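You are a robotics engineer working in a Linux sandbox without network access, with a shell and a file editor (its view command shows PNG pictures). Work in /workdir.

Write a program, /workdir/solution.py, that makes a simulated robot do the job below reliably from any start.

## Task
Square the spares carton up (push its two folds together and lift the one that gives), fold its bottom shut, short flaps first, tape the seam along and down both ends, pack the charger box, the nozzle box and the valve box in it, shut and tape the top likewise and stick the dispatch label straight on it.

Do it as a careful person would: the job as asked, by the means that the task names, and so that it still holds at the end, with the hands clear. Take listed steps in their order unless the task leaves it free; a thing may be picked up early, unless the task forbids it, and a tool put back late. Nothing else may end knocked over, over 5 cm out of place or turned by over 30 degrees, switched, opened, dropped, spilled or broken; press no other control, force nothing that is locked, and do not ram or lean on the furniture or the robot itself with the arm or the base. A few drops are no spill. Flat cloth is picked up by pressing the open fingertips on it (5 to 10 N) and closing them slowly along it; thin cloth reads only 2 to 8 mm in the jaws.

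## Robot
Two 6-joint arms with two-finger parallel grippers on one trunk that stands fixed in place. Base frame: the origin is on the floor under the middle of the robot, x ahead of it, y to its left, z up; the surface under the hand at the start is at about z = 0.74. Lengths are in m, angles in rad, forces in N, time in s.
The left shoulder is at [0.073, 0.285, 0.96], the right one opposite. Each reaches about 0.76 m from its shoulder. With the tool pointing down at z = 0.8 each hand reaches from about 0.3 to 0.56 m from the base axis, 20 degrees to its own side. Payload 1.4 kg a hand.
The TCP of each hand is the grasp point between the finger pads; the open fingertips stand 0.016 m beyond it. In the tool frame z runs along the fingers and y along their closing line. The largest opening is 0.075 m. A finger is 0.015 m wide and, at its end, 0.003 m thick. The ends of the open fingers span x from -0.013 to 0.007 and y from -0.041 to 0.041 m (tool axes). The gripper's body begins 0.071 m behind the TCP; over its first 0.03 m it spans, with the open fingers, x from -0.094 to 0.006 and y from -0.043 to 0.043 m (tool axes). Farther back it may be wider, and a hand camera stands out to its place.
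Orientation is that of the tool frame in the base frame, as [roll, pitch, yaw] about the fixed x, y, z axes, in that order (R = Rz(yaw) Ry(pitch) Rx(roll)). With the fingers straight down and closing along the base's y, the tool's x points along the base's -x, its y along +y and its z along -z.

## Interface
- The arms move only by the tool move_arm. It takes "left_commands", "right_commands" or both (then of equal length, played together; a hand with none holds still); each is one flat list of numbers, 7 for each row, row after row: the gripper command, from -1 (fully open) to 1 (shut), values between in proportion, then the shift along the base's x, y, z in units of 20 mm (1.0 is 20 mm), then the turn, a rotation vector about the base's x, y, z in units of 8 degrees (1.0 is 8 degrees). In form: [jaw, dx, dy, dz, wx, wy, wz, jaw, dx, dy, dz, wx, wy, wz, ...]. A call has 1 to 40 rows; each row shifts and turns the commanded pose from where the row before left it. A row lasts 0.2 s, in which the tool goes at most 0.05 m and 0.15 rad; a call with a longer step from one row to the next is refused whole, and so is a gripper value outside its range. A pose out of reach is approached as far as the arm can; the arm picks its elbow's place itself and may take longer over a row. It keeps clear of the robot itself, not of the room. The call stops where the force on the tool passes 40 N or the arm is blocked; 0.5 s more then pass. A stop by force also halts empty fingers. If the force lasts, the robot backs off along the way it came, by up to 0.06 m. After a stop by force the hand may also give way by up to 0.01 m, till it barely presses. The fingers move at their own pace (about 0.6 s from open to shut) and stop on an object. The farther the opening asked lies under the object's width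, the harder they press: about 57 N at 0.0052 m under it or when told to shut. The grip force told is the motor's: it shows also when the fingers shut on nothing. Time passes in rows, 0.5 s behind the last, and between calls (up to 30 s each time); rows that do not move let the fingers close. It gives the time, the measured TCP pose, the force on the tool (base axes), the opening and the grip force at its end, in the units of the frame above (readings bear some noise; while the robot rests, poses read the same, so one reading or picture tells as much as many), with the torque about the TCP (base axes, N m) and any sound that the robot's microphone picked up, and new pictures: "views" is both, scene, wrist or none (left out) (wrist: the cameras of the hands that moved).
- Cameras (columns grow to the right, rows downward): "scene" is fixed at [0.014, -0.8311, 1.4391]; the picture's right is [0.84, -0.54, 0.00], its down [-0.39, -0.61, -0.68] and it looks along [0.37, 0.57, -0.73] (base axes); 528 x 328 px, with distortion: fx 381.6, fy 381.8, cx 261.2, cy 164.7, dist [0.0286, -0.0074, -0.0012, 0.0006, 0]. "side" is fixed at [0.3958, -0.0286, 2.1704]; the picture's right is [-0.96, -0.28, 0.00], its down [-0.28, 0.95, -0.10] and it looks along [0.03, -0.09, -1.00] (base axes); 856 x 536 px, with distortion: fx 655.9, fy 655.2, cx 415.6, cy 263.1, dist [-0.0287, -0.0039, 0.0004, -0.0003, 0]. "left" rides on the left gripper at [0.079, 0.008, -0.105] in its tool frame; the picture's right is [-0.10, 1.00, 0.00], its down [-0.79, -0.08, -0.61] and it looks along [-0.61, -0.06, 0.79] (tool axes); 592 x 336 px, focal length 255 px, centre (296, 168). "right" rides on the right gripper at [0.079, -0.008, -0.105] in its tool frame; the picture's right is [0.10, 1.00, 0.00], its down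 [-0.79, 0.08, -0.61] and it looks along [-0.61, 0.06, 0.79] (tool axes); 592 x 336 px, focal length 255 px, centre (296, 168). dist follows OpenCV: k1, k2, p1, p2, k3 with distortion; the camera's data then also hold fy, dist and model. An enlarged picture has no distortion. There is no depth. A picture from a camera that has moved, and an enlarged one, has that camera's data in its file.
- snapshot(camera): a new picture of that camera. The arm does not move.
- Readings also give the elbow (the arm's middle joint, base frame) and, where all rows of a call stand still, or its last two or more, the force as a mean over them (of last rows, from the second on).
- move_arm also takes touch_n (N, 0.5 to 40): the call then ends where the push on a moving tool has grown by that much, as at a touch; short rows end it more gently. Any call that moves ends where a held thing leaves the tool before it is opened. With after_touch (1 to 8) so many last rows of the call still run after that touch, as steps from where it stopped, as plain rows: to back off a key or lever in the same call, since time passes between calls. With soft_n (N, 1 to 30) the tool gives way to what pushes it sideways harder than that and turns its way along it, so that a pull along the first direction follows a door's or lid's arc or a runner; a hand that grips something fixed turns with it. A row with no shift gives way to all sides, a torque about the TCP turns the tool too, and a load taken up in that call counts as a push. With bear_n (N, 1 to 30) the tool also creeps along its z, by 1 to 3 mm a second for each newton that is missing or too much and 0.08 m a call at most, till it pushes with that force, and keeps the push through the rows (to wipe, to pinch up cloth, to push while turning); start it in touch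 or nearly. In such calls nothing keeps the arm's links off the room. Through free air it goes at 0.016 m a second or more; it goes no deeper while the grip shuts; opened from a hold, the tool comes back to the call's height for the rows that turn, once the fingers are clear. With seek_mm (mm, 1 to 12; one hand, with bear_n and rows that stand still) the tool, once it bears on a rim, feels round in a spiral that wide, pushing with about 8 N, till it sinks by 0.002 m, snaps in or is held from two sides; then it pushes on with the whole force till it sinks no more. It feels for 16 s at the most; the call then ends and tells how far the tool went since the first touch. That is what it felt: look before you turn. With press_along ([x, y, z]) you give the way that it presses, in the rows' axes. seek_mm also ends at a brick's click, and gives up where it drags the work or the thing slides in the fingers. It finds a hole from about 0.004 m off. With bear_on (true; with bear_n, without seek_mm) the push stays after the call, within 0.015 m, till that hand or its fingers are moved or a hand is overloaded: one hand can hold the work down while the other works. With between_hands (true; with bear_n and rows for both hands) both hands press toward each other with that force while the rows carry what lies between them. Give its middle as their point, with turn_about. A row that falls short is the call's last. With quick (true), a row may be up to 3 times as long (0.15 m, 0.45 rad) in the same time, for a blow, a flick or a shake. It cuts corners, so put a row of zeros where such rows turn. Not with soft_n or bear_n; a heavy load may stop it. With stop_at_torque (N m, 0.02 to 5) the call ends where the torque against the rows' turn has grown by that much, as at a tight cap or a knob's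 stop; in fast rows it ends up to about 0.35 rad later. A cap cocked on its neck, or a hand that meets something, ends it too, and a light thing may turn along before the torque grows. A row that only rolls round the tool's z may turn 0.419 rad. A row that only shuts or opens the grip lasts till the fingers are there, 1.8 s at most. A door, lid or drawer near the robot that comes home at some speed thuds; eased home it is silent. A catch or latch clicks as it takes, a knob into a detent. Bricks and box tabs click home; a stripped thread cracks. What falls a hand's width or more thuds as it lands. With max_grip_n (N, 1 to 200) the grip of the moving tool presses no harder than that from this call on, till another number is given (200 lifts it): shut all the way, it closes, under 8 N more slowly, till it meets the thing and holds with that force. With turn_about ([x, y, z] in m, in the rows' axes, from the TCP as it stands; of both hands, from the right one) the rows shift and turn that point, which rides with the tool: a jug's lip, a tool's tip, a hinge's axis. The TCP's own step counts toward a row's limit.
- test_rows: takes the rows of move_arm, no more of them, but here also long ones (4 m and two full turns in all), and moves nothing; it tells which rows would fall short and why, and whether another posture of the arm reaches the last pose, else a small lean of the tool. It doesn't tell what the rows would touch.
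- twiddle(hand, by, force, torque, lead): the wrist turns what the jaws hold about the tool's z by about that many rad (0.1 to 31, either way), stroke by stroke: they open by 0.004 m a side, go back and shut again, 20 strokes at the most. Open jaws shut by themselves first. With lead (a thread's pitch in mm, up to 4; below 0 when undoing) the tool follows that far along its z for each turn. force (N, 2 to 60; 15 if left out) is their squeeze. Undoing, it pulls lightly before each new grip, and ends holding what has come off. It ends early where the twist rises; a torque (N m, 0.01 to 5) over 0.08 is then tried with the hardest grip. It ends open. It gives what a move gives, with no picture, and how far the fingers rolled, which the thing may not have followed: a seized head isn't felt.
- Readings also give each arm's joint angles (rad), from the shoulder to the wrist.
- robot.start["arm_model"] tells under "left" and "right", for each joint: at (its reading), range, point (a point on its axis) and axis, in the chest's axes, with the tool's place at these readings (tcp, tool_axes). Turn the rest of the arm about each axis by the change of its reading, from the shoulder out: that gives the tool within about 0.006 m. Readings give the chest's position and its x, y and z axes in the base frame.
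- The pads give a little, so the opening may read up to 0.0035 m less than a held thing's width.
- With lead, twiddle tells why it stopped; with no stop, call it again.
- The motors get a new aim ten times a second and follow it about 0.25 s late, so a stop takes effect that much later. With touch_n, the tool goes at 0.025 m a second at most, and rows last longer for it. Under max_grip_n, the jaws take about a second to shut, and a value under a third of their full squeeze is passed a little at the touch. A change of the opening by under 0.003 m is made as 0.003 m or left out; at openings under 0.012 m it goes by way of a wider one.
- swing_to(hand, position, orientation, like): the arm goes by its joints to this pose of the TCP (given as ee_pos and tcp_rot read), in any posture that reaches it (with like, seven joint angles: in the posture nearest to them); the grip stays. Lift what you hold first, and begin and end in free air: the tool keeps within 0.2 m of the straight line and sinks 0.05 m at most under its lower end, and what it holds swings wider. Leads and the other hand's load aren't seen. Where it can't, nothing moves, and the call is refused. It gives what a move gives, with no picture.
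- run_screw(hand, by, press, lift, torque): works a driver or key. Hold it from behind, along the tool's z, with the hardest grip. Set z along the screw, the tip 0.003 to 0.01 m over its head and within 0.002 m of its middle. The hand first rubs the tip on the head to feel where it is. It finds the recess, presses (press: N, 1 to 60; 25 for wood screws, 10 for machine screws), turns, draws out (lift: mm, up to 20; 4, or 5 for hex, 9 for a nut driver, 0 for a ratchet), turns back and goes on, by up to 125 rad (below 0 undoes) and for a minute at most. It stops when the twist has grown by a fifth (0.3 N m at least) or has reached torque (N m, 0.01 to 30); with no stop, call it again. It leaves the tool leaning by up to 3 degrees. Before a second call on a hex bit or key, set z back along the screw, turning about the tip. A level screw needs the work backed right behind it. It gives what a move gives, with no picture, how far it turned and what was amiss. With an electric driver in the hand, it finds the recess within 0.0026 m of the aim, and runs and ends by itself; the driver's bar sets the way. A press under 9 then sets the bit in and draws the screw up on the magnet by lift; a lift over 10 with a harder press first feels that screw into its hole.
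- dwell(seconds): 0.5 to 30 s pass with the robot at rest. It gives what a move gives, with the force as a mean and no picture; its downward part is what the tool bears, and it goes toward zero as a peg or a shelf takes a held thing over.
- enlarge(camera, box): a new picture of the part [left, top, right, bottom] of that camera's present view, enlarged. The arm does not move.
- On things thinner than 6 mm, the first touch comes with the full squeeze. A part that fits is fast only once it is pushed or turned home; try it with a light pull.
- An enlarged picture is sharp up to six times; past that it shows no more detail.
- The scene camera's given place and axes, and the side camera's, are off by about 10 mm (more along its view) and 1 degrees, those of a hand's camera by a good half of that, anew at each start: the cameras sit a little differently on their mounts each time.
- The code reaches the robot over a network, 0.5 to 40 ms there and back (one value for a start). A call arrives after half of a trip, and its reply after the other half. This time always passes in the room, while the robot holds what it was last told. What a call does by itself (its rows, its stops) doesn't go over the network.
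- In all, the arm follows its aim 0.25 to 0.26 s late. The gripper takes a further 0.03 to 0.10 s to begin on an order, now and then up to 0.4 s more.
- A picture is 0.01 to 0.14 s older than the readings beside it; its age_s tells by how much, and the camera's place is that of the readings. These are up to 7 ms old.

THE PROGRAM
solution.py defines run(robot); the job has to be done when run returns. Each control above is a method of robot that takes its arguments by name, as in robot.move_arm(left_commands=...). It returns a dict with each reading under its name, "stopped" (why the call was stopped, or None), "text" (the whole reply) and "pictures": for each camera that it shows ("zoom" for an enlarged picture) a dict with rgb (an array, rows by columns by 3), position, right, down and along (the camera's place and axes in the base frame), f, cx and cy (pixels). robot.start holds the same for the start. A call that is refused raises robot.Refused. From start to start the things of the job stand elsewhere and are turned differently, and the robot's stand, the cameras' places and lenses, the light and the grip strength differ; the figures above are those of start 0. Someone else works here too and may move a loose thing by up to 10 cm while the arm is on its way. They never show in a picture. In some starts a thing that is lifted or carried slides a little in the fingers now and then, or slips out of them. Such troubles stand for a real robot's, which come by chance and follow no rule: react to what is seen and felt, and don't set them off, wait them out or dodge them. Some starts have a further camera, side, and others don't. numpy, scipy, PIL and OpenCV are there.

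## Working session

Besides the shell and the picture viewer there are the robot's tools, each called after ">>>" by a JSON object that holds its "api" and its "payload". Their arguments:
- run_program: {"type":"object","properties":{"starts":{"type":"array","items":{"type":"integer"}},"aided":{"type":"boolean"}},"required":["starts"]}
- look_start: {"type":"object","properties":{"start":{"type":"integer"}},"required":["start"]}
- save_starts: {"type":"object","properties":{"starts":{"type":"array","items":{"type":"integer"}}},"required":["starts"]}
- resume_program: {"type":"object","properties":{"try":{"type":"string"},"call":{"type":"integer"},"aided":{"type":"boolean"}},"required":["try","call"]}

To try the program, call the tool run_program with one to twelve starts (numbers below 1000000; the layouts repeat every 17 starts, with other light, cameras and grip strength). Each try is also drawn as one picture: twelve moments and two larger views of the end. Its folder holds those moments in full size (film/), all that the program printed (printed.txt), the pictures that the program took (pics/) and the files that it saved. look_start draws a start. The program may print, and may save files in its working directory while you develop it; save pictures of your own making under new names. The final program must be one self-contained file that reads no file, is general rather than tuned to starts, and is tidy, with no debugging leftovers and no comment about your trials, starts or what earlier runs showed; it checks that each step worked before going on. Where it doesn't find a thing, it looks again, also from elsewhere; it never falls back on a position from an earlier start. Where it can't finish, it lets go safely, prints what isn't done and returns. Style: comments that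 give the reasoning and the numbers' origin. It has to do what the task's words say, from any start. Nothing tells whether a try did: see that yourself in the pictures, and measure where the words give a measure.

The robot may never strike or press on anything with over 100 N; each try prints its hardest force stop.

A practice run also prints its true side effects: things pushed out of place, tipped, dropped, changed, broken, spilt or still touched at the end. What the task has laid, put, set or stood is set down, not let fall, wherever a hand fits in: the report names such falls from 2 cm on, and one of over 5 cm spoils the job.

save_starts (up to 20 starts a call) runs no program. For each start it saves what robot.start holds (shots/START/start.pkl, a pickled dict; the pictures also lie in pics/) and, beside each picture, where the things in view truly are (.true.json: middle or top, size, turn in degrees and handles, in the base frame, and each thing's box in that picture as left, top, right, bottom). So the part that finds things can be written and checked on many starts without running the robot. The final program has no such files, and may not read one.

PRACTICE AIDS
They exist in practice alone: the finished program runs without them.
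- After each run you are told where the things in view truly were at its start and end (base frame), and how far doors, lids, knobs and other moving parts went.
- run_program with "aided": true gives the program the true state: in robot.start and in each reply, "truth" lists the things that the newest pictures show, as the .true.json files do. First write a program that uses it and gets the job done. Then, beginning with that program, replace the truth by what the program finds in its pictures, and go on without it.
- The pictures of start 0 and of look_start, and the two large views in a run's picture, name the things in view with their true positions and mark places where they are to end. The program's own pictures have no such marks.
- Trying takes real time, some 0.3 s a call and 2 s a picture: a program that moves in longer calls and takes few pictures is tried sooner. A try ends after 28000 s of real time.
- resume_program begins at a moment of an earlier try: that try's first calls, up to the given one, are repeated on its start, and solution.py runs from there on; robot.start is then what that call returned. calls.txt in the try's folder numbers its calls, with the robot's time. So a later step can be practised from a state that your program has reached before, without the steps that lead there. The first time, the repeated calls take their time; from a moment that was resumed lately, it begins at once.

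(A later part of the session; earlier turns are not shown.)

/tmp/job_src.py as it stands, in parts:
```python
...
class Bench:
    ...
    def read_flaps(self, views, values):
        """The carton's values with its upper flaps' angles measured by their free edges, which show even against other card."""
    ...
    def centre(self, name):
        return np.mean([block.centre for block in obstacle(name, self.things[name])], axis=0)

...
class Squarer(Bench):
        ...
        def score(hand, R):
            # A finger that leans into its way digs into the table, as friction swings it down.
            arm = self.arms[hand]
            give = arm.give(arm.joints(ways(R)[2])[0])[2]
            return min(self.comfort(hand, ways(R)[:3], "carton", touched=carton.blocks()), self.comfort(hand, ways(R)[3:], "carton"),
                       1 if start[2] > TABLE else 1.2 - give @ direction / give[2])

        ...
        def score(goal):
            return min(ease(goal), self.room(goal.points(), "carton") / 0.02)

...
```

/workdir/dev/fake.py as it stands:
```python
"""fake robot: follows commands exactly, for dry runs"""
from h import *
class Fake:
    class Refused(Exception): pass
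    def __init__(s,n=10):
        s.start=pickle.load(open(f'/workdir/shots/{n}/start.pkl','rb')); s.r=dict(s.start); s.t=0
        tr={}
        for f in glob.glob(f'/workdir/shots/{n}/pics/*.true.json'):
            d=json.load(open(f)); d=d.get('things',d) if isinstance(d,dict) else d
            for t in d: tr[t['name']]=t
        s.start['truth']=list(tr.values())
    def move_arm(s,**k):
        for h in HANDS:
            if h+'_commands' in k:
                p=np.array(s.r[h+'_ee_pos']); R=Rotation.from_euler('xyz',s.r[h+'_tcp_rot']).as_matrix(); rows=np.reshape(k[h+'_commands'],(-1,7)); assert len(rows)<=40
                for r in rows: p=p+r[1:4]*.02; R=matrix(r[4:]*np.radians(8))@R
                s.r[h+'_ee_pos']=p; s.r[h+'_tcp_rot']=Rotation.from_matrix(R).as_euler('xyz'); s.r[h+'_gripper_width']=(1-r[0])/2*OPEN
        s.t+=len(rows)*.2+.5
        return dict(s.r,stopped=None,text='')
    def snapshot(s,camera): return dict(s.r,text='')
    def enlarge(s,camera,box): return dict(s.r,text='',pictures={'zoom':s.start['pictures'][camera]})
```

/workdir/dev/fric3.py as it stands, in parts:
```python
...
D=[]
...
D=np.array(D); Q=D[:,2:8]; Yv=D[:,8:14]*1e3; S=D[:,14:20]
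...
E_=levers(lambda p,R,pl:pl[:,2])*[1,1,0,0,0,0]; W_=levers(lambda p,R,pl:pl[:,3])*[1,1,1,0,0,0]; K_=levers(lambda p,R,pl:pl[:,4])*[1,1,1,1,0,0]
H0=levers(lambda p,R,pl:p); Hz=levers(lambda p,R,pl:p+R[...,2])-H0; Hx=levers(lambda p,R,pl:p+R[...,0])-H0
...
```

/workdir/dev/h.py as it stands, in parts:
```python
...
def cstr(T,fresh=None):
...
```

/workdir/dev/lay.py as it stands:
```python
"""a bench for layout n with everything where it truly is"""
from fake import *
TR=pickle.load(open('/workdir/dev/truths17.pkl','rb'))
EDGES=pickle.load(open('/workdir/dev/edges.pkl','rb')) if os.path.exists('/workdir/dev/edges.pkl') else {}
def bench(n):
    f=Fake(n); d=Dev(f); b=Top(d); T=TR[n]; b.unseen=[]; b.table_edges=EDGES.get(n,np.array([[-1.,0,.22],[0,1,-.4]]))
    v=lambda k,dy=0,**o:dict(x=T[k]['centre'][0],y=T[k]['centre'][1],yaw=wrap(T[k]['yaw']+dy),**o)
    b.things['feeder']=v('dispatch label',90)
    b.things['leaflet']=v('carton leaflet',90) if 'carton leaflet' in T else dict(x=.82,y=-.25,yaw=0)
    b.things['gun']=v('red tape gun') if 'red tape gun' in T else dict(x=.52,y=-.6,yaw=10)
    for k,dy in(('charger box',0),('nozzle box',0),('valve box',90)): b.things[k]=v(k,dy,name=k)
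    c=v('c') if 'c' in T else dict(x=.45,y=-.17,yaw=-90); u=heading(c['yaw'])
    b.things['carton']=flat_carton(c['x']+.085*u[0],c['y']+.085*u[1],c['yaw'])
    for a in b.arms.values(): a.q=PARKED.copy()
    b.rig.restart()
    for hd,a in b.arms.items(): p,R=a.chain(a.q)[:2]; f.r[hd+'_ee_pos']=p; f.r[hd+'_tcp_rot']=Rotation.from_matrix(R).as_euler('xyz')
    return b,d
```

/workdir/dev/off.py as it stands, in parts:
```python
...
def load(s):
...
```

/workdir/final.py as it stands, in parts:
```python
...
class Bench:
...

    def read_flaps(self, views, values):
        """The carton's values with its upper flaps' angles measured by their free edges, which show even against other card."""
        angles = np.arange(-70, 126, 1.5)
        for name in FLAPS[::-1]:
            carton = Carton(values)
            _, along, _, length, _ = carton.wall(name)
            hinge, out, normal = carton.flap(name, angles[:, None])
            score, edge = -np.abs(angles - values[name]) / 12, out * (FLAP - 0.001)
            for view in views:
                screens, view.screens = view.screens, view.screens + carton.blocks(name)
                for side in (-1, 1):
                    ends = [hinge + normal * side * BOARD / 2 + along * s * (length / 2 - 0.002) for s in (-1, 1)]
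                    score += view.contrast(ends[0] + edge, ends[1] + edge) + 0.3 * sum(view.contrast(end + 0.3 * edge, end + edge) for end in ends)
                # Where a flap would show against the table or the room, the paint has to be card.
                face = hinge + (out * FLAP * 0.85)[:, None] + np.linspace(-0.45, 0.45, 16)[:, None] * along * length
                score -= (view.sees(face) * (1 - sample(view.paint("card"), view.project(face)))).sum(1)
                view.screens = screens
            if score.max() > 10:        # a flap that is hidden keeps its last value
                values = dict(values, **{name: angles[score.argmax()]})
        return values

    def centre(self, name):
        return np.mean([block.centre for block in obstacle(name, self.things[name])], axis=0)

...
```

```bash
cd /workdir && cat src/i_pack.py | sed -n '45,220p'
```

```text
    def lay_down(self):
        """Lift the carton between two fingertips near its front, so that it swings onto its back wall, open toward the robot."""
        def ease(hand, R):
            ways = self.swinging(carton, goal, hand, R)
            sweep = Block(carton.centre + carton.axes @ PIVOT, carton.axes, (LENGTH + 2 * BOARD, 0.36, 0.16))
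            return min(self.comfort(hand, ways[:4], "carton", touched=[sweep]), self.comfort(hand, ways[4:], "carton"))

        def room(goal):
            return min(1, self.room(np.vstack([goal.points(), goal.points() + goal.w * 0.03 + Z * 0.04]), "carton") / 0.02)

        carton, (x, y) = self.carton, self.spot()
        goals = [(abs(dx - 0.05) * 4 + abs(dy) * 4 + abs(yaw + 74) / 100, carton.but(x=x + dx, y=y + dy, yaw=yaw, lying=True, sealed=True, **dict.fromkeys(FLAPS, 0.0)))
                 for dx in (0.01, 0.03, 0.05, 0.07) for dy in (-0.03, 0, 0.03) for yaw in (-82, -74, -66)]
        (goal,), goal_ease = self.choose(lambda goal: min(room(goal), self.plan_rearing(goal)[0] + 0.3), goals)
        turns = {}
        for hand, toward in zip(HANDS, (0, 160)):
            (turns[hand],), hand_ease = self.choose(lambda R: ease(hand, R), hand_options(carton.yaw + toward, 46, 0, (20, 8, 45)))
            self.note("swing", hand, wrap(bearing(turns[hand][:, 2]) - carton.yaw), np.degrees(np.arccos(-turns[hand][2, 2])), hand_ease, goal.centre, goal.yaw, goal_ease, truth=False)
        for hand in HANDS:
            self.travel(hand, self.swinging(carton, goal, hand, turns[hand])[0])
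        self.glance("carton", *HANDS)
        ways = {hand: self.swinging(self.carton, goal, hand, turns[hand]) for hand in HANDS}
        self.maybe = [self.carton.values, goal.values]
        for first, last, wait in ((1, 2, 0), (2, 4, 0.4), (4, 6, 1.5), (6, 7, 0.4)):
            self.rig.move(speed=0.05, wait=wait, **{hand: way[first:last] for hand, way in ways.items()})
            self.note(" .", norm(self.arms["left"].tip() - self.arms["right"].tip()))
            if first == 1:
                self.rig.trim(*HANDS)
            elif abs(norm(self.arms["left"].tip() - self.arms["right"].tip()) - LENGTH - 0.012) > 0.02:
                raise Trouble("the carton is not between the fingertips")
        self.things["carton"] = goal.values
        self.rig.move(speed=0.05, **{hand: way[7:] for hand, way in ways.items()})
        self.see_carton()

    def entering(self, name, grasp, along, slant, facing, tilt, twist):
        """Waypoints from above the flaps down to the box's place. The hand is wider than a box, so it tilts toward the middle;
        the box then lands on an edge."""
        carton, across, (origin, axes) = self.carton, SLOTS[len(self.packed)], held(grasp)
        support = FLOOR + (BOXES[self.packed[0]][0][2] if len(self.packed) == 2 else 0)
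        upright = turn(carton.w, -slant) @ frame(-Z, -facing * carton.u)
        R = turn(Z, twist) @ turn(carton.u, tilt * np.sign(across)) @ upright
        length, _, height = np.abs(carton.axes.T @ R @ axes) @ BOXES[name][0] / 2
        middle = vec(*carton.centre[:2], support + height) + carton.u * min(along, LENGTH / 2 - 0.011 - length)
        way = Way(middle + carton.w * across - R @ origin, R, BOXES[name][0][1] + 0.009)
        above = Way(vec(*middle[:2] - 0.015 * carton.u[:2], carton.top[2] + FLAP + height + 0.03) - upright @ origin, upright, way.jaw)
        return [above] + [way.shifted(Z * h) for h in (0.13, 0.07, 0.02, 0)]

    def entries(self, name):
        """The ways of taking this box into the carton: (ease, hand, and the arguments of entering)."""
        found, walls = [], self.carton.blocks()
        for hand, slants, facings in (("right", range(8, 41, 8), (1, -1)), ("left", (32, 40, 48, 56), (1,))):
            for slant in slants:
                for facing in facings:
                    grasp = box_grasp(name, slant, facing)
                    options = [(tilt / 60 + abs(twist) / 60 + (0.06 - along) * 3, along, slant, facing, tilt, twist)
                               for along in (0.015, 0.03, 0.045, 0.06) for tilt in (4, 10, 16) for twist in (-8, 0, 8)]
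                    entry, ease = self.choose(lambda *o: self.comfort(hand, self.entering(name, grasp, *o), "carton", name, touched=walls), options)
                    found.append((ease, hand, entry))
        best = max(ease for ease, _, _ in found)
        return [entry for entry in found if entry[0] >= min(0.4, best)]

    def plan_box(self, values, entries):
        """The hand, the pick (grasp, twist, aside) and the entry that suit a box at this place best, and how well they do."""
        name, options = values["name"], {}
        for entry_ease, hand, entry in entries:
            for off, twist, aside in product((0, -8, 8, -16), (0, 180), (0, -12, 12)):
                key, cost = (hand, entry[1] + off, entry[2], twist, aside), (1 - entry_ease) / 3 + abs(off) / 40 + abs(aside) / 40
                if cost < options.get(key, (9,))[0]:
                    options[key] = cost, hand, (box_grasp(name, *key[1:3]), twist, aside), entry
        return self.choose(lambda hand, pick, _: self.comfort(hand, picking(values, *pick), name), options.values())

    def plan_relay(self, name, entries):
        """The left hand's pick, a free place from which the box can be packed, and the twist to set it down with."""
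        def putting(goal):
            return self.choose(lambda pick, twist: self.comfort("left", picking(goal, pick[0], twist, 0), name),
                               [(1 - merit, pick, twist) for merit, pick in picks for twist in (0, 180)])

        def score(goal):
            rim = box_block(goal).spheres(0.015)[:, :3]
            room = min(self.room(rim, name), self.on_table(rim).min()) / 0.028
            if room < 1 or putting(goal)[1] < 0.3:
                return min(room, 1) - 9
            return min(self.plan_box(goal, entries)[1] / 0.7, 1)

        picks = [(box_grasp(name, slant, 1), twist, aside) for slant, twist, aside in product(range(-24, 61, 12), (0, 180), (-12, 0, 12))]
        picks = [(self.comfort("left", picking(self.things[name], *pick), name) - abs(pick[2]) / 60, pick) for pick in picks]
        picks = sorted(picks, key=lambda pair: -pair[0])[:8]
        goals = [(np.hypot(x - 0.38, y - 0.02) + abs(yaw + 20) / 500, dict(name=name, x=x, y=y, yaw=yaw))
                 for x, y, yaw in product(np.arange(0.22, 0.6, 0.035), np.arange(-0.1, 0.25, 0.035), range(-100, 80, 30))]
        (goal,), ease = self.choose(score, goals)
        (pick, twist), _ = putting(goal)
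        return pick, goal, twist, min(ease, self.comfort("left", picking(self.things[name], *pick), name))

    def take_box(self, hand, name, pick):
        arm, (_, width, _), grasp = self.arms[hand], BOXES[name][0], pick[0]
        self.park(self.other(hand).name)
        self.travel(hand, picking(self.things[name], *pick)[0])
        self.glance(name, hand)
        _, near, way = picking(self.things[name], *pick)
        self.rig.move(speed=0.06, **{hand: near})
        self.rig.trim(hand)
        self.rig.move(speed=0.05, **{hand: way})
        self.note("take", arm.miss())
        if abs(self.rig.grip(hand, 0, BOX_GRIP) - width) > 0.008:
            raise Trouble(f"the {name} was missed")
        arm.cargo, arm.weight, arm.weight_at = Block(*held(grasp), BOXES[name][0]).spheres(0.018), 1.5, held(grasp)[0]
        self.taken = name, hand, self.things.pop(name), pick
        self.rig.move(speed=0.06, **{hand: arm.here().shifted(Z * 0.06)})

    def see_box(self, hand):
        name, _, _, (grasp, _, _) = self.taken
        return self.see_held(hand, grasp, lambda centre, axes: box_parts(name, centre, axes))

    def set_down(self, hand, ways):
        """Lower a box along these waypoints, let go of it once it bears, and leave by the same way."""
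        arm, shut = self.arms[hand], [Way(way.p, way.R) for way in ways]
        try:
            self.rig.move(speed=0.07, **{hand: shut[:-1]})
            self.rig.trim(hand)
            self.rig.move(speed=0.04, **{hand: Way(shut[-1].p, shut[-1].R, None, -Z * (arm.weight + 0.5))}, wait=0.2)
            self.note("down", arm.miss())
            if arm.miss()[2] > 0.018:
                raise Trouble("something is in the box's way")
            arm.let_go()
            self.rig.move(**{hand: shut[-1]})
            self.rig.grip(hand, ways[-1].jaw)
        finally:
            self.rig.move(speed=0.08, **{hand: [way for way in shut[-2:0:-1] if way.p[2] > arm.here().p[2]] + shut[:1]})
        self.taken = None

    def put_box(self, hand, values, twist, aside=0):
        """Set the held box down on the table."""
        way = picking(values, self.taken[3][0], twist, aside)[-1]
        self.travel(hand, way.shifted(Z * 0.06, 0))
        way = picking(values, self.see_box(hand), twist, aside)[-1]
        self.set_down(hand, [way.shifted(Z * h) for h in (0.06, 0.015, 0)])
        self.things[values["name"]] = values

    def pack_box(self, name):
        """Put a box into the carton; if no grasp serves at both ends, the left hand first moves it to a better place."""
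        self.refresh(name)
        entries = self.entries(name)
        (hand, pick, entry), ease = self.plan_box(self.things[name], entries)
        self.note("box", name, hand, np.array(entry), pick[1:], ease, truth=False)
        if ease < 0.3:
            pick, goal, twist, ease = self.plan_relay(name, entries)
            self.note("relay", goal["x"], goal["y"], goal["yaw"], pick[1:], ease, truth=False)
            self.take_box("left", name, pick)
            self.put_box("left", goal, twist)
            self.refresh(name)
            (hand, pick, entry), ease = self.plan_box(self.things[name], entries)
            self.note("box", hand, np.array(entry), pick[1:], ease, truth=False)
        self.take_box(hand, name, pick)
        self.travel(hand, self.entering(name, pick[0], *entry)[0], jaw=0)
        self.glance("carton", hand)
        self.set_down(hand, self.entering(name, self.see_box(hand), *entry))
        self.things[name] = dict(name=name, **{key: self.carton.values[key] for key in NEAR_SPREAD})
        if not self.check_in(name, hand):
            raise Trouble(f"the {name} does not show in the carton")

    def check_in(self, name, hand="right"):
        """Look down into the carton; a box counts as packed if a quarter of its top's area shows there in its paint."""
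        carton, (size, paint) = self.carton, BOXES[name]
        grid = np.stack(np.meshgrid(np.arange(-0.112, 0.113, CELL), np.arange(-0.076, 0.077, CELL), [0]), -1).reshape(-1, 3)
        points = vec(*carton.centre[:2], FLOOR + 0.04) + grid @ carton.axes.T
        for count in (1, 3):
            for view in self.look(hand, points.mean(0) + 0.03 * carton.u, 0.32, count, (70, 85)):
                view.screens = carton.blocks()
                area = sample(view.paint(paint), view.project(points[view.sees(points)])).sum() * CELL ** 2
                self.note("inside", name, area / size[0] / size[1], truth=False)
                if area > 0.25 * size[0] * size[1]:
                    del self.things[name]
                    self.packed.append(name)
                    return True
        return False
```

```bash
cd /workdir && dev/G 084_start3 640 760 150 | grep -v "refresh\|see_carton" | head -30; echo; dev/G 084_start6 690 900 150 | grep -v "refresh\|see_carton" | head -40
```

```text
641 held slid [7 1 2] turned [0 1 -0] (0.89 66) | vs truth [4 -4 0]
645 down [-0.004 -0.001 -0.001] | sh 88 b 90,90,90,90 t -,-0,-2.7,-1.4 0.496,-0.148,0.792 yaw -63 | r [-4 -1 -1] [1 0 -3]
650 inside nozzle box 0.3137669 
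650 DONE pack_box nozzle box 1 
656 box valve box right [0.06 40 1 4 0 ] (180, -12) -6.521 
656 relay 0.395 0.005 -10 (0, 12) 0.938 
661 glance valve box x 0.610 y 0.233 yaw -87 (0.51 71) | val 5,-6,-2(0.51 71)
665 take [-0.001 0 0.001] | sh 88 b -,-,-,90 t 0,-0,-2.7,-1.4 0.496,-0.148,0.792 yaw -63 
667 trouble: a move was stopped: stopped in row 5 (left hand): the held thing left the tool; the commanded pose is now the measured one ['pack_box:2324', 
692 RECOVERED
698 box valve box right [0.06 40 1 4 0 ] (180, -12) -6.562 
698 relay 0.395 0.005 -10 (0, 12) 0.938 
703 glance valve box x 0.612 y 0.232 yaw -88 (0.54 74) | val 4,-5,-3(0.54 74)
707 take [0.001 -0 0.002] | sh 88 b -,-,-,90 t 0,-0,-2.7,-1.4 0.496,-0.148,0.792 yaw -63 
709 trouble: a move was stopped: stopped in row 4 (left hand): the held thing left the tool; the commanded pose is now the measured one ['pack_box:2324', 
718 held slid [8 -0 3] turned [0 1 -0] (0.70 33) | vs truth [7 -2 3]
722 down [-0.002 0.002 0.001] | sh 88 b -,-,-,90 t 0,-0,-2.7,-1.4 0.496,-0.148,0.792 yaw -63 | l [-2 2 1] [0 0 -2]
745 RECOVERED
751 box valve box right [0.06 40 1 4 0 ] (180, -12) -6.478 
751 relay 0.43 0.04 -10 (0, 12) 1 
756 glance valve box x 0.613 y 0.233 yaw -88 (0.63 88) | val 5,-3,-1(0.63 88)
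760 take [0.001 -0 0.002] | sh 88 b -,-,-,90 t 0,-0,-2.7,-1.4 0.496,-0.148,0.792 yaw -63 

691 down [0.001 0.001 -0.003] | sh 88 b 90,90,90,90 t -,-0,-1,0 0.464,-0.181,0.792 yaw -64 | r [1 1 -3] [0 0 0]
696 inside charger box 0.8005508 
696 DONE pack_box charger box 1 
702 box nozzle box right [0.06 32 1 16 8 ] (180, 0) -0.683 
702 relay 0.395 0.005 -10 (0, 0) -0.042 
708 glance nozzle box x 0.481 y -0.005 yaw -136 (0.89 117) | noz -3,3,0(0.89 117)
712 take [-0.003 -0.005 0.005] | sh 88 b 90,90,90,90 t 0,-,-0,0 0.462,-0.182,0.792 yaw -64 
714 trouble: a move was stopped: stopped in row 5 (left hand): the held thing left the tool; the commanded pose is now the measured one ['pack_box:2324', 
739 RECOVERED
745 box nozzle box right [0.06 24 1 16 0 ] (180, 12) -0.609 
745 relay 0.43 0.005 -40 (0, 12) 0.195 
751 glance nozzle box x 0.479 y -0.004 yaw -136 (0.92 146) | noz -3,4,1(0.92 146)
755 take [-0.001 -0.002 0.002] | sh 88 b 90,90,90,90 t 0,-,-0,0 0.464,-0.186,0.792 yaw -64 
761 held slid [4 -0 8] turned [0 -3 -0] (0.76 59) | vs truth [-3 5 -7]
765 down [-0.005 0.001 -0.003] | sh 88 b 90,90,90,90 t 0,-,-0,0 0.464,-0.186,0.792 yaw -64 | l [-5 1 -3] [0 0 -1]
774 box right [0.06 40 1 16 8 ] (0, 0) 1.0 
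779 glance nozzle box x 0.424 y 0.000 yaw -42 (0.69 84) | noz -1,4,0(0.69 84)
783 take [0 -0.002 -0.001] | sh 88 b 90,90,90,90 t 0,-,-0,0 0.464,-0.186,0.792 yaw -64 
789 glance carton 4 -1 near 0 far 0 x 0.381 y -0.219 yaw -64 shear 88 sealed 1 (0.53 152) | sh 88 b -,90,90,90 t 0,-0,-0,0 0.464,-0.186,0.792 yaw -64
792 held slid [-3 1 -3] turned [0 -0 1] (0.93 54) | vs truth [-3 1 -3]
796 down [0.004 0.001 0.002] | sh 88 b 90,90,90,90 t -,-0,-0,0 0.464,-0.186,0.792 yaw -64 | r [4 1 2] [-1 0 -1]
801 inside nozzle box 0.4543489 
801 DONE pack_box nozzle box 1 
807 box valve box left [0.06 56 1 4 0 ] (0, 0) 0.953 
812 glance valve box NOT FOUND | val -7,-83,1(0.76 124)
812 trouble: the valve box is not where it was ['attempt:2625', 'pack_box:2329', 'take_box:2274', 'glance:1284']
837 RECOVERED
843 box valve box left [0.06 56 1 4 0 ] (0, 0) 0.953 
848 glance valve box x 0.462 y 0.264 yaw -33 (0.83 96) | val -9,7,-1(0.83 96)
852 take [0.002 0 -0 ] | sh 88 b -,90,-,90 t 0,-0,-0,0 0.464,-0.186,0.792 yaw -64 
854 trouble: a move was stopped: stopped in row 5 (left hand): the held thing left the tool; the commanded pose is now the measured one ['pack_box:2329', 
863 trouble: the left hand has lost its hold ['put_back:2587', 'put_box:2311', 'see_box:2288', 'see_held:1300']
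882 RECOVERED
888 box valve box left [0.06 56 1 4 -8 ] (0, 0) 0.953 
893 glance valve box x 0.473 y 0.264 yaw -36 (0.80 94) | val -7,7,-1(0.80 94)
897 take [-0.001 -0.003 0.001] | sh 88 b -,90,-,90 t 0,-0,-0,0 0.464,-0.186,0.792 yaw -64 
```

```bash
cd /workdir/dev && cat >> fric3.py <<'E'
print()
def model2(x,z=-.14,xx=-.04):
    g=x[0]*E_+x[1]*(H0+z*Hz+xx*Hx)
    return S*(x[2:8]+.16*np.abs(g)*1e3/STIFFNESS)
for sel,tag in((D[:,20]==1,'move'),(D[:,20]>=0,'all')):
  for z in (-.13,-.145,-.16):
    ok=(S!=0)&sel[:,None]
    x=least_squares(lambda x:(model2(x,z)-Yv)[ok],np.r_[12,16,6,6,6,12,12,12],loss='soft_l1',f_scale=3).x
    r=np.where(ok,Yv-model2(x,z),np.nan); print(tag,z,np.round(x,1),'mad',np.round(np.nanmedian(np.abs(r),0),1))
E
python fric3.py | tail -6; sed -n 1,44p ../src/i_pack.py | grep -v '^$' | head -24; grep -n "LAG" ../src/*.py
```

```text
move -0.13 [16.5  6.4  6.5 11.6 12.2 17.8 12.9 13.7] mad [2.5 4.4 5.4 6.5 4.2 4.4]
move -0.145 [15.3  7.4  6.5 11.2 11.7 17.8 13.1 13.7] mad [2.5 4.3 5.4 6.5 4.2 4.4]
move -0.16 [14.4  8.5  6.5 10.7 11.2 17.9 13.5 13.6] mad [2.5 4.3 5.5 6.6 4.5 4.4]
all -0.13 [15.   9.9  4.2  7.6  9.1  9.6 12.8 10.9] mad [2.8 4.5 5.2 6.5 3.1 4. ]
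all -0.145 [14.4 11.1  4.2  7.   8.6  9.8 13.8 10.9] mad [2.8 4.5 5.2 6.4 3.2 4. ]
all -0.16 [13.7 12.   4.2  6.7  8.2 10.2 15.  10.9] mad [2.8 4.5 5.2 6.4 3.5 4. ]
# ---------------------------------------------------------------------------------------------
# Turning the carton over, and packing it
# ---------------------------------------------------------------------------------------------
PIVOT = vec(0, -0.06, -0.02)    # where the upturned carton is taken between two fingertips: level with its centre of mass
FLOOR = TABLE + 2 * BOARD
BOX_GRIP = 12                   # N: ample for 0.3 kg, and no danger to a light box
# The boxes' places across the carton: two side by side, and the third on top of the first.
# All go into the right part, to leave room for creasing the left flap.
SLOTS = (-0.036, 0.038, -0.026)
def box_grasp(name, slant, facing):
    """Across the box's width, 6 mm under its top, the fingers slanted along its length."""
    return new_grasp(Z * (BOXES[name][0][2] / 2 - 0.006), turn(Y, -slant) @ frame(-Z, -facing * X))
def picking(values, grasp, twist, aside):
    """Waypoints down to a box on the table, from either end (twist). If the hand leans aside, the box tilts to fit the jaws."""
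    block = box_block(values)
    axes = block.axes @ turn(Z, twist)
    way = Way(holding(grasp, block.centre, axes).p, axes @ turn(X, aside) @ grasp["tool"], min(2 * block.half[1] + 0.024, OPEN))
    return [way.back(0.05).shifted(Z * 0.02), way.back(0.025), way]
class Packer(Taper):
    """Turns the carton onto its taped bottom and fills it."""
    @staticmethod
    def swinging(carton, goal, hand, R):
        """One hand's waypoints for laying the carton down at goal: to the end wall, the squeeze, the swing, and away."""
        side = 1 if hand == "right" else -1
../src/b_arm.py:13:# Each joint acts as a spring with dry friction: it stops short of its aim by LAG (rad) and gives
../src/b_arm.py:15:LAG = vec(0.006, 0.013, 0.013, 0.017, 0.017, 0.016)
../src/b_arm.py:205:        return LAG * self.drift + self.bias + self.levers(q, self.weight_at) @ Z * self.weight / STIFFNESS
../src/b_arm.py:217:        doubt = LAG * STIFFNESS
```

```bash
cd /workdir && for s in 0 2 3 6 7; do echo -n "$s: "; grep "see_carton carton" runs/084_start$s/log.txt | grep -v lying | sed 's/.*(\([0-9.]*\) [0-9]*).*/\1/' | tr '\n' ' '; echo; done; grep -h -B1 "DONE stand_up" runs/084_start*/log.txt | grep see_carton | sed 's/.* x /x /; s/|.*//'; grep -h "plan \[.*\] .*\[0.[34]" runs/084_start*/log.txt | sed 's/.*plan//; s/|.*//'
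```

```text
0: 0.55 0.72 0.61 0.57 0.61 0.60 0.57 0.60 0.61 0.57 0.61 0.56 0.60 0.51 0.68 0.39 0.55 0.61 0.76 0.75 0.75 0.77 
2: 0.75 0.75 0.55 0.53 0.61 0.69 0.70 0.61 0.41 0.48 0.45 0.50 
3: 0.66 0.66 0.68 0.80 0.70 0.80 0.63 0.40 0.46 0.51 0.62 0.58 0.74 0.70 
6: 0.49 0.76 0.56 0.70 0.55 0.70 0.65 0.35 0.45 0.40 0.51 0.40 0.46 0.50 
7: 0.56 0.66 0.65 0.59 0.51 0.58 0.35 
x 0.381 y -0.257 yaw -63 shear 75 (0.55 268) 
x 0.387 y -0.262 yaw -63 shear 88 sealed 1 (0.39 171) 
x 0.379 y -0.193 yaw -62 shear 76 (0.75 413) 
x 0.391 y -0.212 yaw -64 shear 88 sealed 1 (0.41 179) 
x 0.419 y -0.190 yaw -65 shear 79 (0.66 268) 
x 0.423 y -0.189 yaw -62 shear 88 sealed 1 (0.40 186) 
x 0.379 y -0.200 yaw -63 shear 82 (0.49 207) 
x 0.383 y -0.216 yaw -63 shear 88 sealed 1 (0.35 129) 
x 0.380 y -0.228 yaw -64 shear 79 (0.56 236) 
```

```bash
cd /workdir/dev && cat > t1.py <<'E'
from lay import *
import inspect
src=SRC[SRC.index('    def read_flaps'):SRC.index('    def centre(')].replace('            if score.max() > 10:','            OUT.append((name,round(score.max()),angles[score.argmax()]))\n            if score.max() > 10:')
OUT=[]; ns=dict(job.__dict__,OUT=OUT); exec('class K:\n'+src,ns)
for run in ('084_start7','084_start0','084_start2','084_start6'):
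  for f in sorted(glob.glob(f'/workdir/runs/{run}/fit_*c.pkl'),key=lambda f:int(f.split('_')[-1][:-5])):
    name,old,new,views,T=pickle.load(open(f,'rb'))
    if new['lying'] or max(old['near'],old['far'])<40 or min(old['near'],old['far'])>80: continue
    OUT.clear(); ns['K']().read_flaps(views,dict(new,**{k:old[k] for k in FLAPS}))
    print(f[14:],len(views),OUT[:2],cstr(T)[:46])
E
python t1.py 2>&1 | cut -c1-170 | awk 'NR<=8 || NR%2==0'
```

```text
Traceback (most recent call last):
  File "/workdir/dev/t1.py", line 8, in <module>
    if new['lying'] or max(old['near'],old['far'])<40 or min(old['near'],old['far'])>80: continue
       ~~~^^^^^^^^^
KeyError: 'lying'
```

```bash
cd /workdir/dev && sed -i "s/if new\['lying'\]/if name!='carton' or new['lying']/" t1.py && python t1.py 2>&1 | cut -c1-170 | awk 'NR<=4 || NR%2==0'
```

```text
084_start7/fit_445c.pkl 4 [('far', 7, 23.0), ('near', 6, 6.5)] sh 88 b 90,90,7.3,26 t 0,0,-0,2.5 wall(0.350,-
084_start7/fit_456c.pkl 3 [('far', 10, 26.0), ('near', 15, 6.5)] sh 88 b 90,90,7.3,26 t 0,1.5,-0,2.5 wall(0.350
084_start0/fit_382c.pkl 4 [('far', 28, 24.5), ('near', 38, 51.5)] sh 90 b 93,91,52,23 t 1.2,0,0,2.4 wall(0.317,-
084_start0/fit_389c.pkl 4 [('far', 23, 23.0), ('near', 43, 51.5)] sh 90 b 93,91,52,23 t 1.2,0,0,2.4 wall(0.317,-
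084_start0/fit_426c.pkl 4 [('far', 22, 20.0), ('near', 44, 53.0)] sh 89 b 93,91,53,23 t 1.2,0,0,2.4 wall(0.315,-
084_start0/fit_466c.pkl 4 [('far', 18, 24.5), ('near', 42, 53.0)] sh 88 b 92,91,53,23 t 1.2,0,-1,2.0 wall(0.315,
084_start0/fit_506c.pkl 4 [('far', 20, 20.0), ('near', 45, 53.0)] sh 88 b 92,91,53,23 t 1.2,0,-1,2.0 wall(0.313,
084_start0/fit_543c.pkl 4 [('far', 21, 23.0), ('near', 43, 53.0)] sh 88 b 92,91,53,24 t 1.2,0,-1.0,2.0 wall(0.31
084_start0/fit_582c.pkl 4 [('far', 21, 23.0), ('near', 42, 53.0)] sh 88 b 92,91,53,24 t 1.2,0,-1,2.2 wall(0.311,
084_start0/fit_624c.pkl 4 [('far', 30, 24.5), ('near', 46, 53.0)] sh 88 b 92,91,53,25 t 1.2,0,-0,2.6 wall(0.311,
084_start0/fit_677c.pkl 4 [('far', 55, 54.5), ('near', 57, 53.0)] sh 88 b 92,91,53,52 t 1.2,0,2.0,0 wall(0.308,-
084_start0/fit_1135c.pkl 4 [('far', 25, 9.5), ('near', 41, -2.5)] sh 88 b 90,90,90,90 t 92,62,8.6,-1.2 wall(0.36
084_start2/fit_431c.pkl 3 [('far', 27, 51.5), ('near', 20, 56.0)] sh 88 b 99,92,52,52 t -0,0,1.1,1.2 wall(0.314,
084_start2/fit_839c.pkl 4 [('far', 12, 51.5), ('near', 23, -2.5)] sh 88 b 95,90,90,90 t 97,85,45,-1.2 wall(0.466
084_start2/fit_877c.pkl 3 [('far', 31, 53.0), ('near', 19, 54.5)] sh 88 b 95,90,90,90 t 97,89,53,51 wall(0.466,-
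084_start6/fit_513c.pkl 3 [('far', 33, 53.0), ('near', 31, 56.0)] sh 88 b 90,93,53,53 t 0,-0,1,1.8 wall(0.317,-0
084_start6/fit_1036c.pkl 4 [('far', 26, 44.0), ('near', 13, 0.5)] sh 88 b 90,90,90,90 t 97,85,45,-1.2 wall(0.466
084_start6/fit_1076c.pkl 3 [('far', 35, 53.0), ('near', 9, 54.5)] sh 88 b 90,90,90,90 t 97,89,53,52 wall(0.470,-
```

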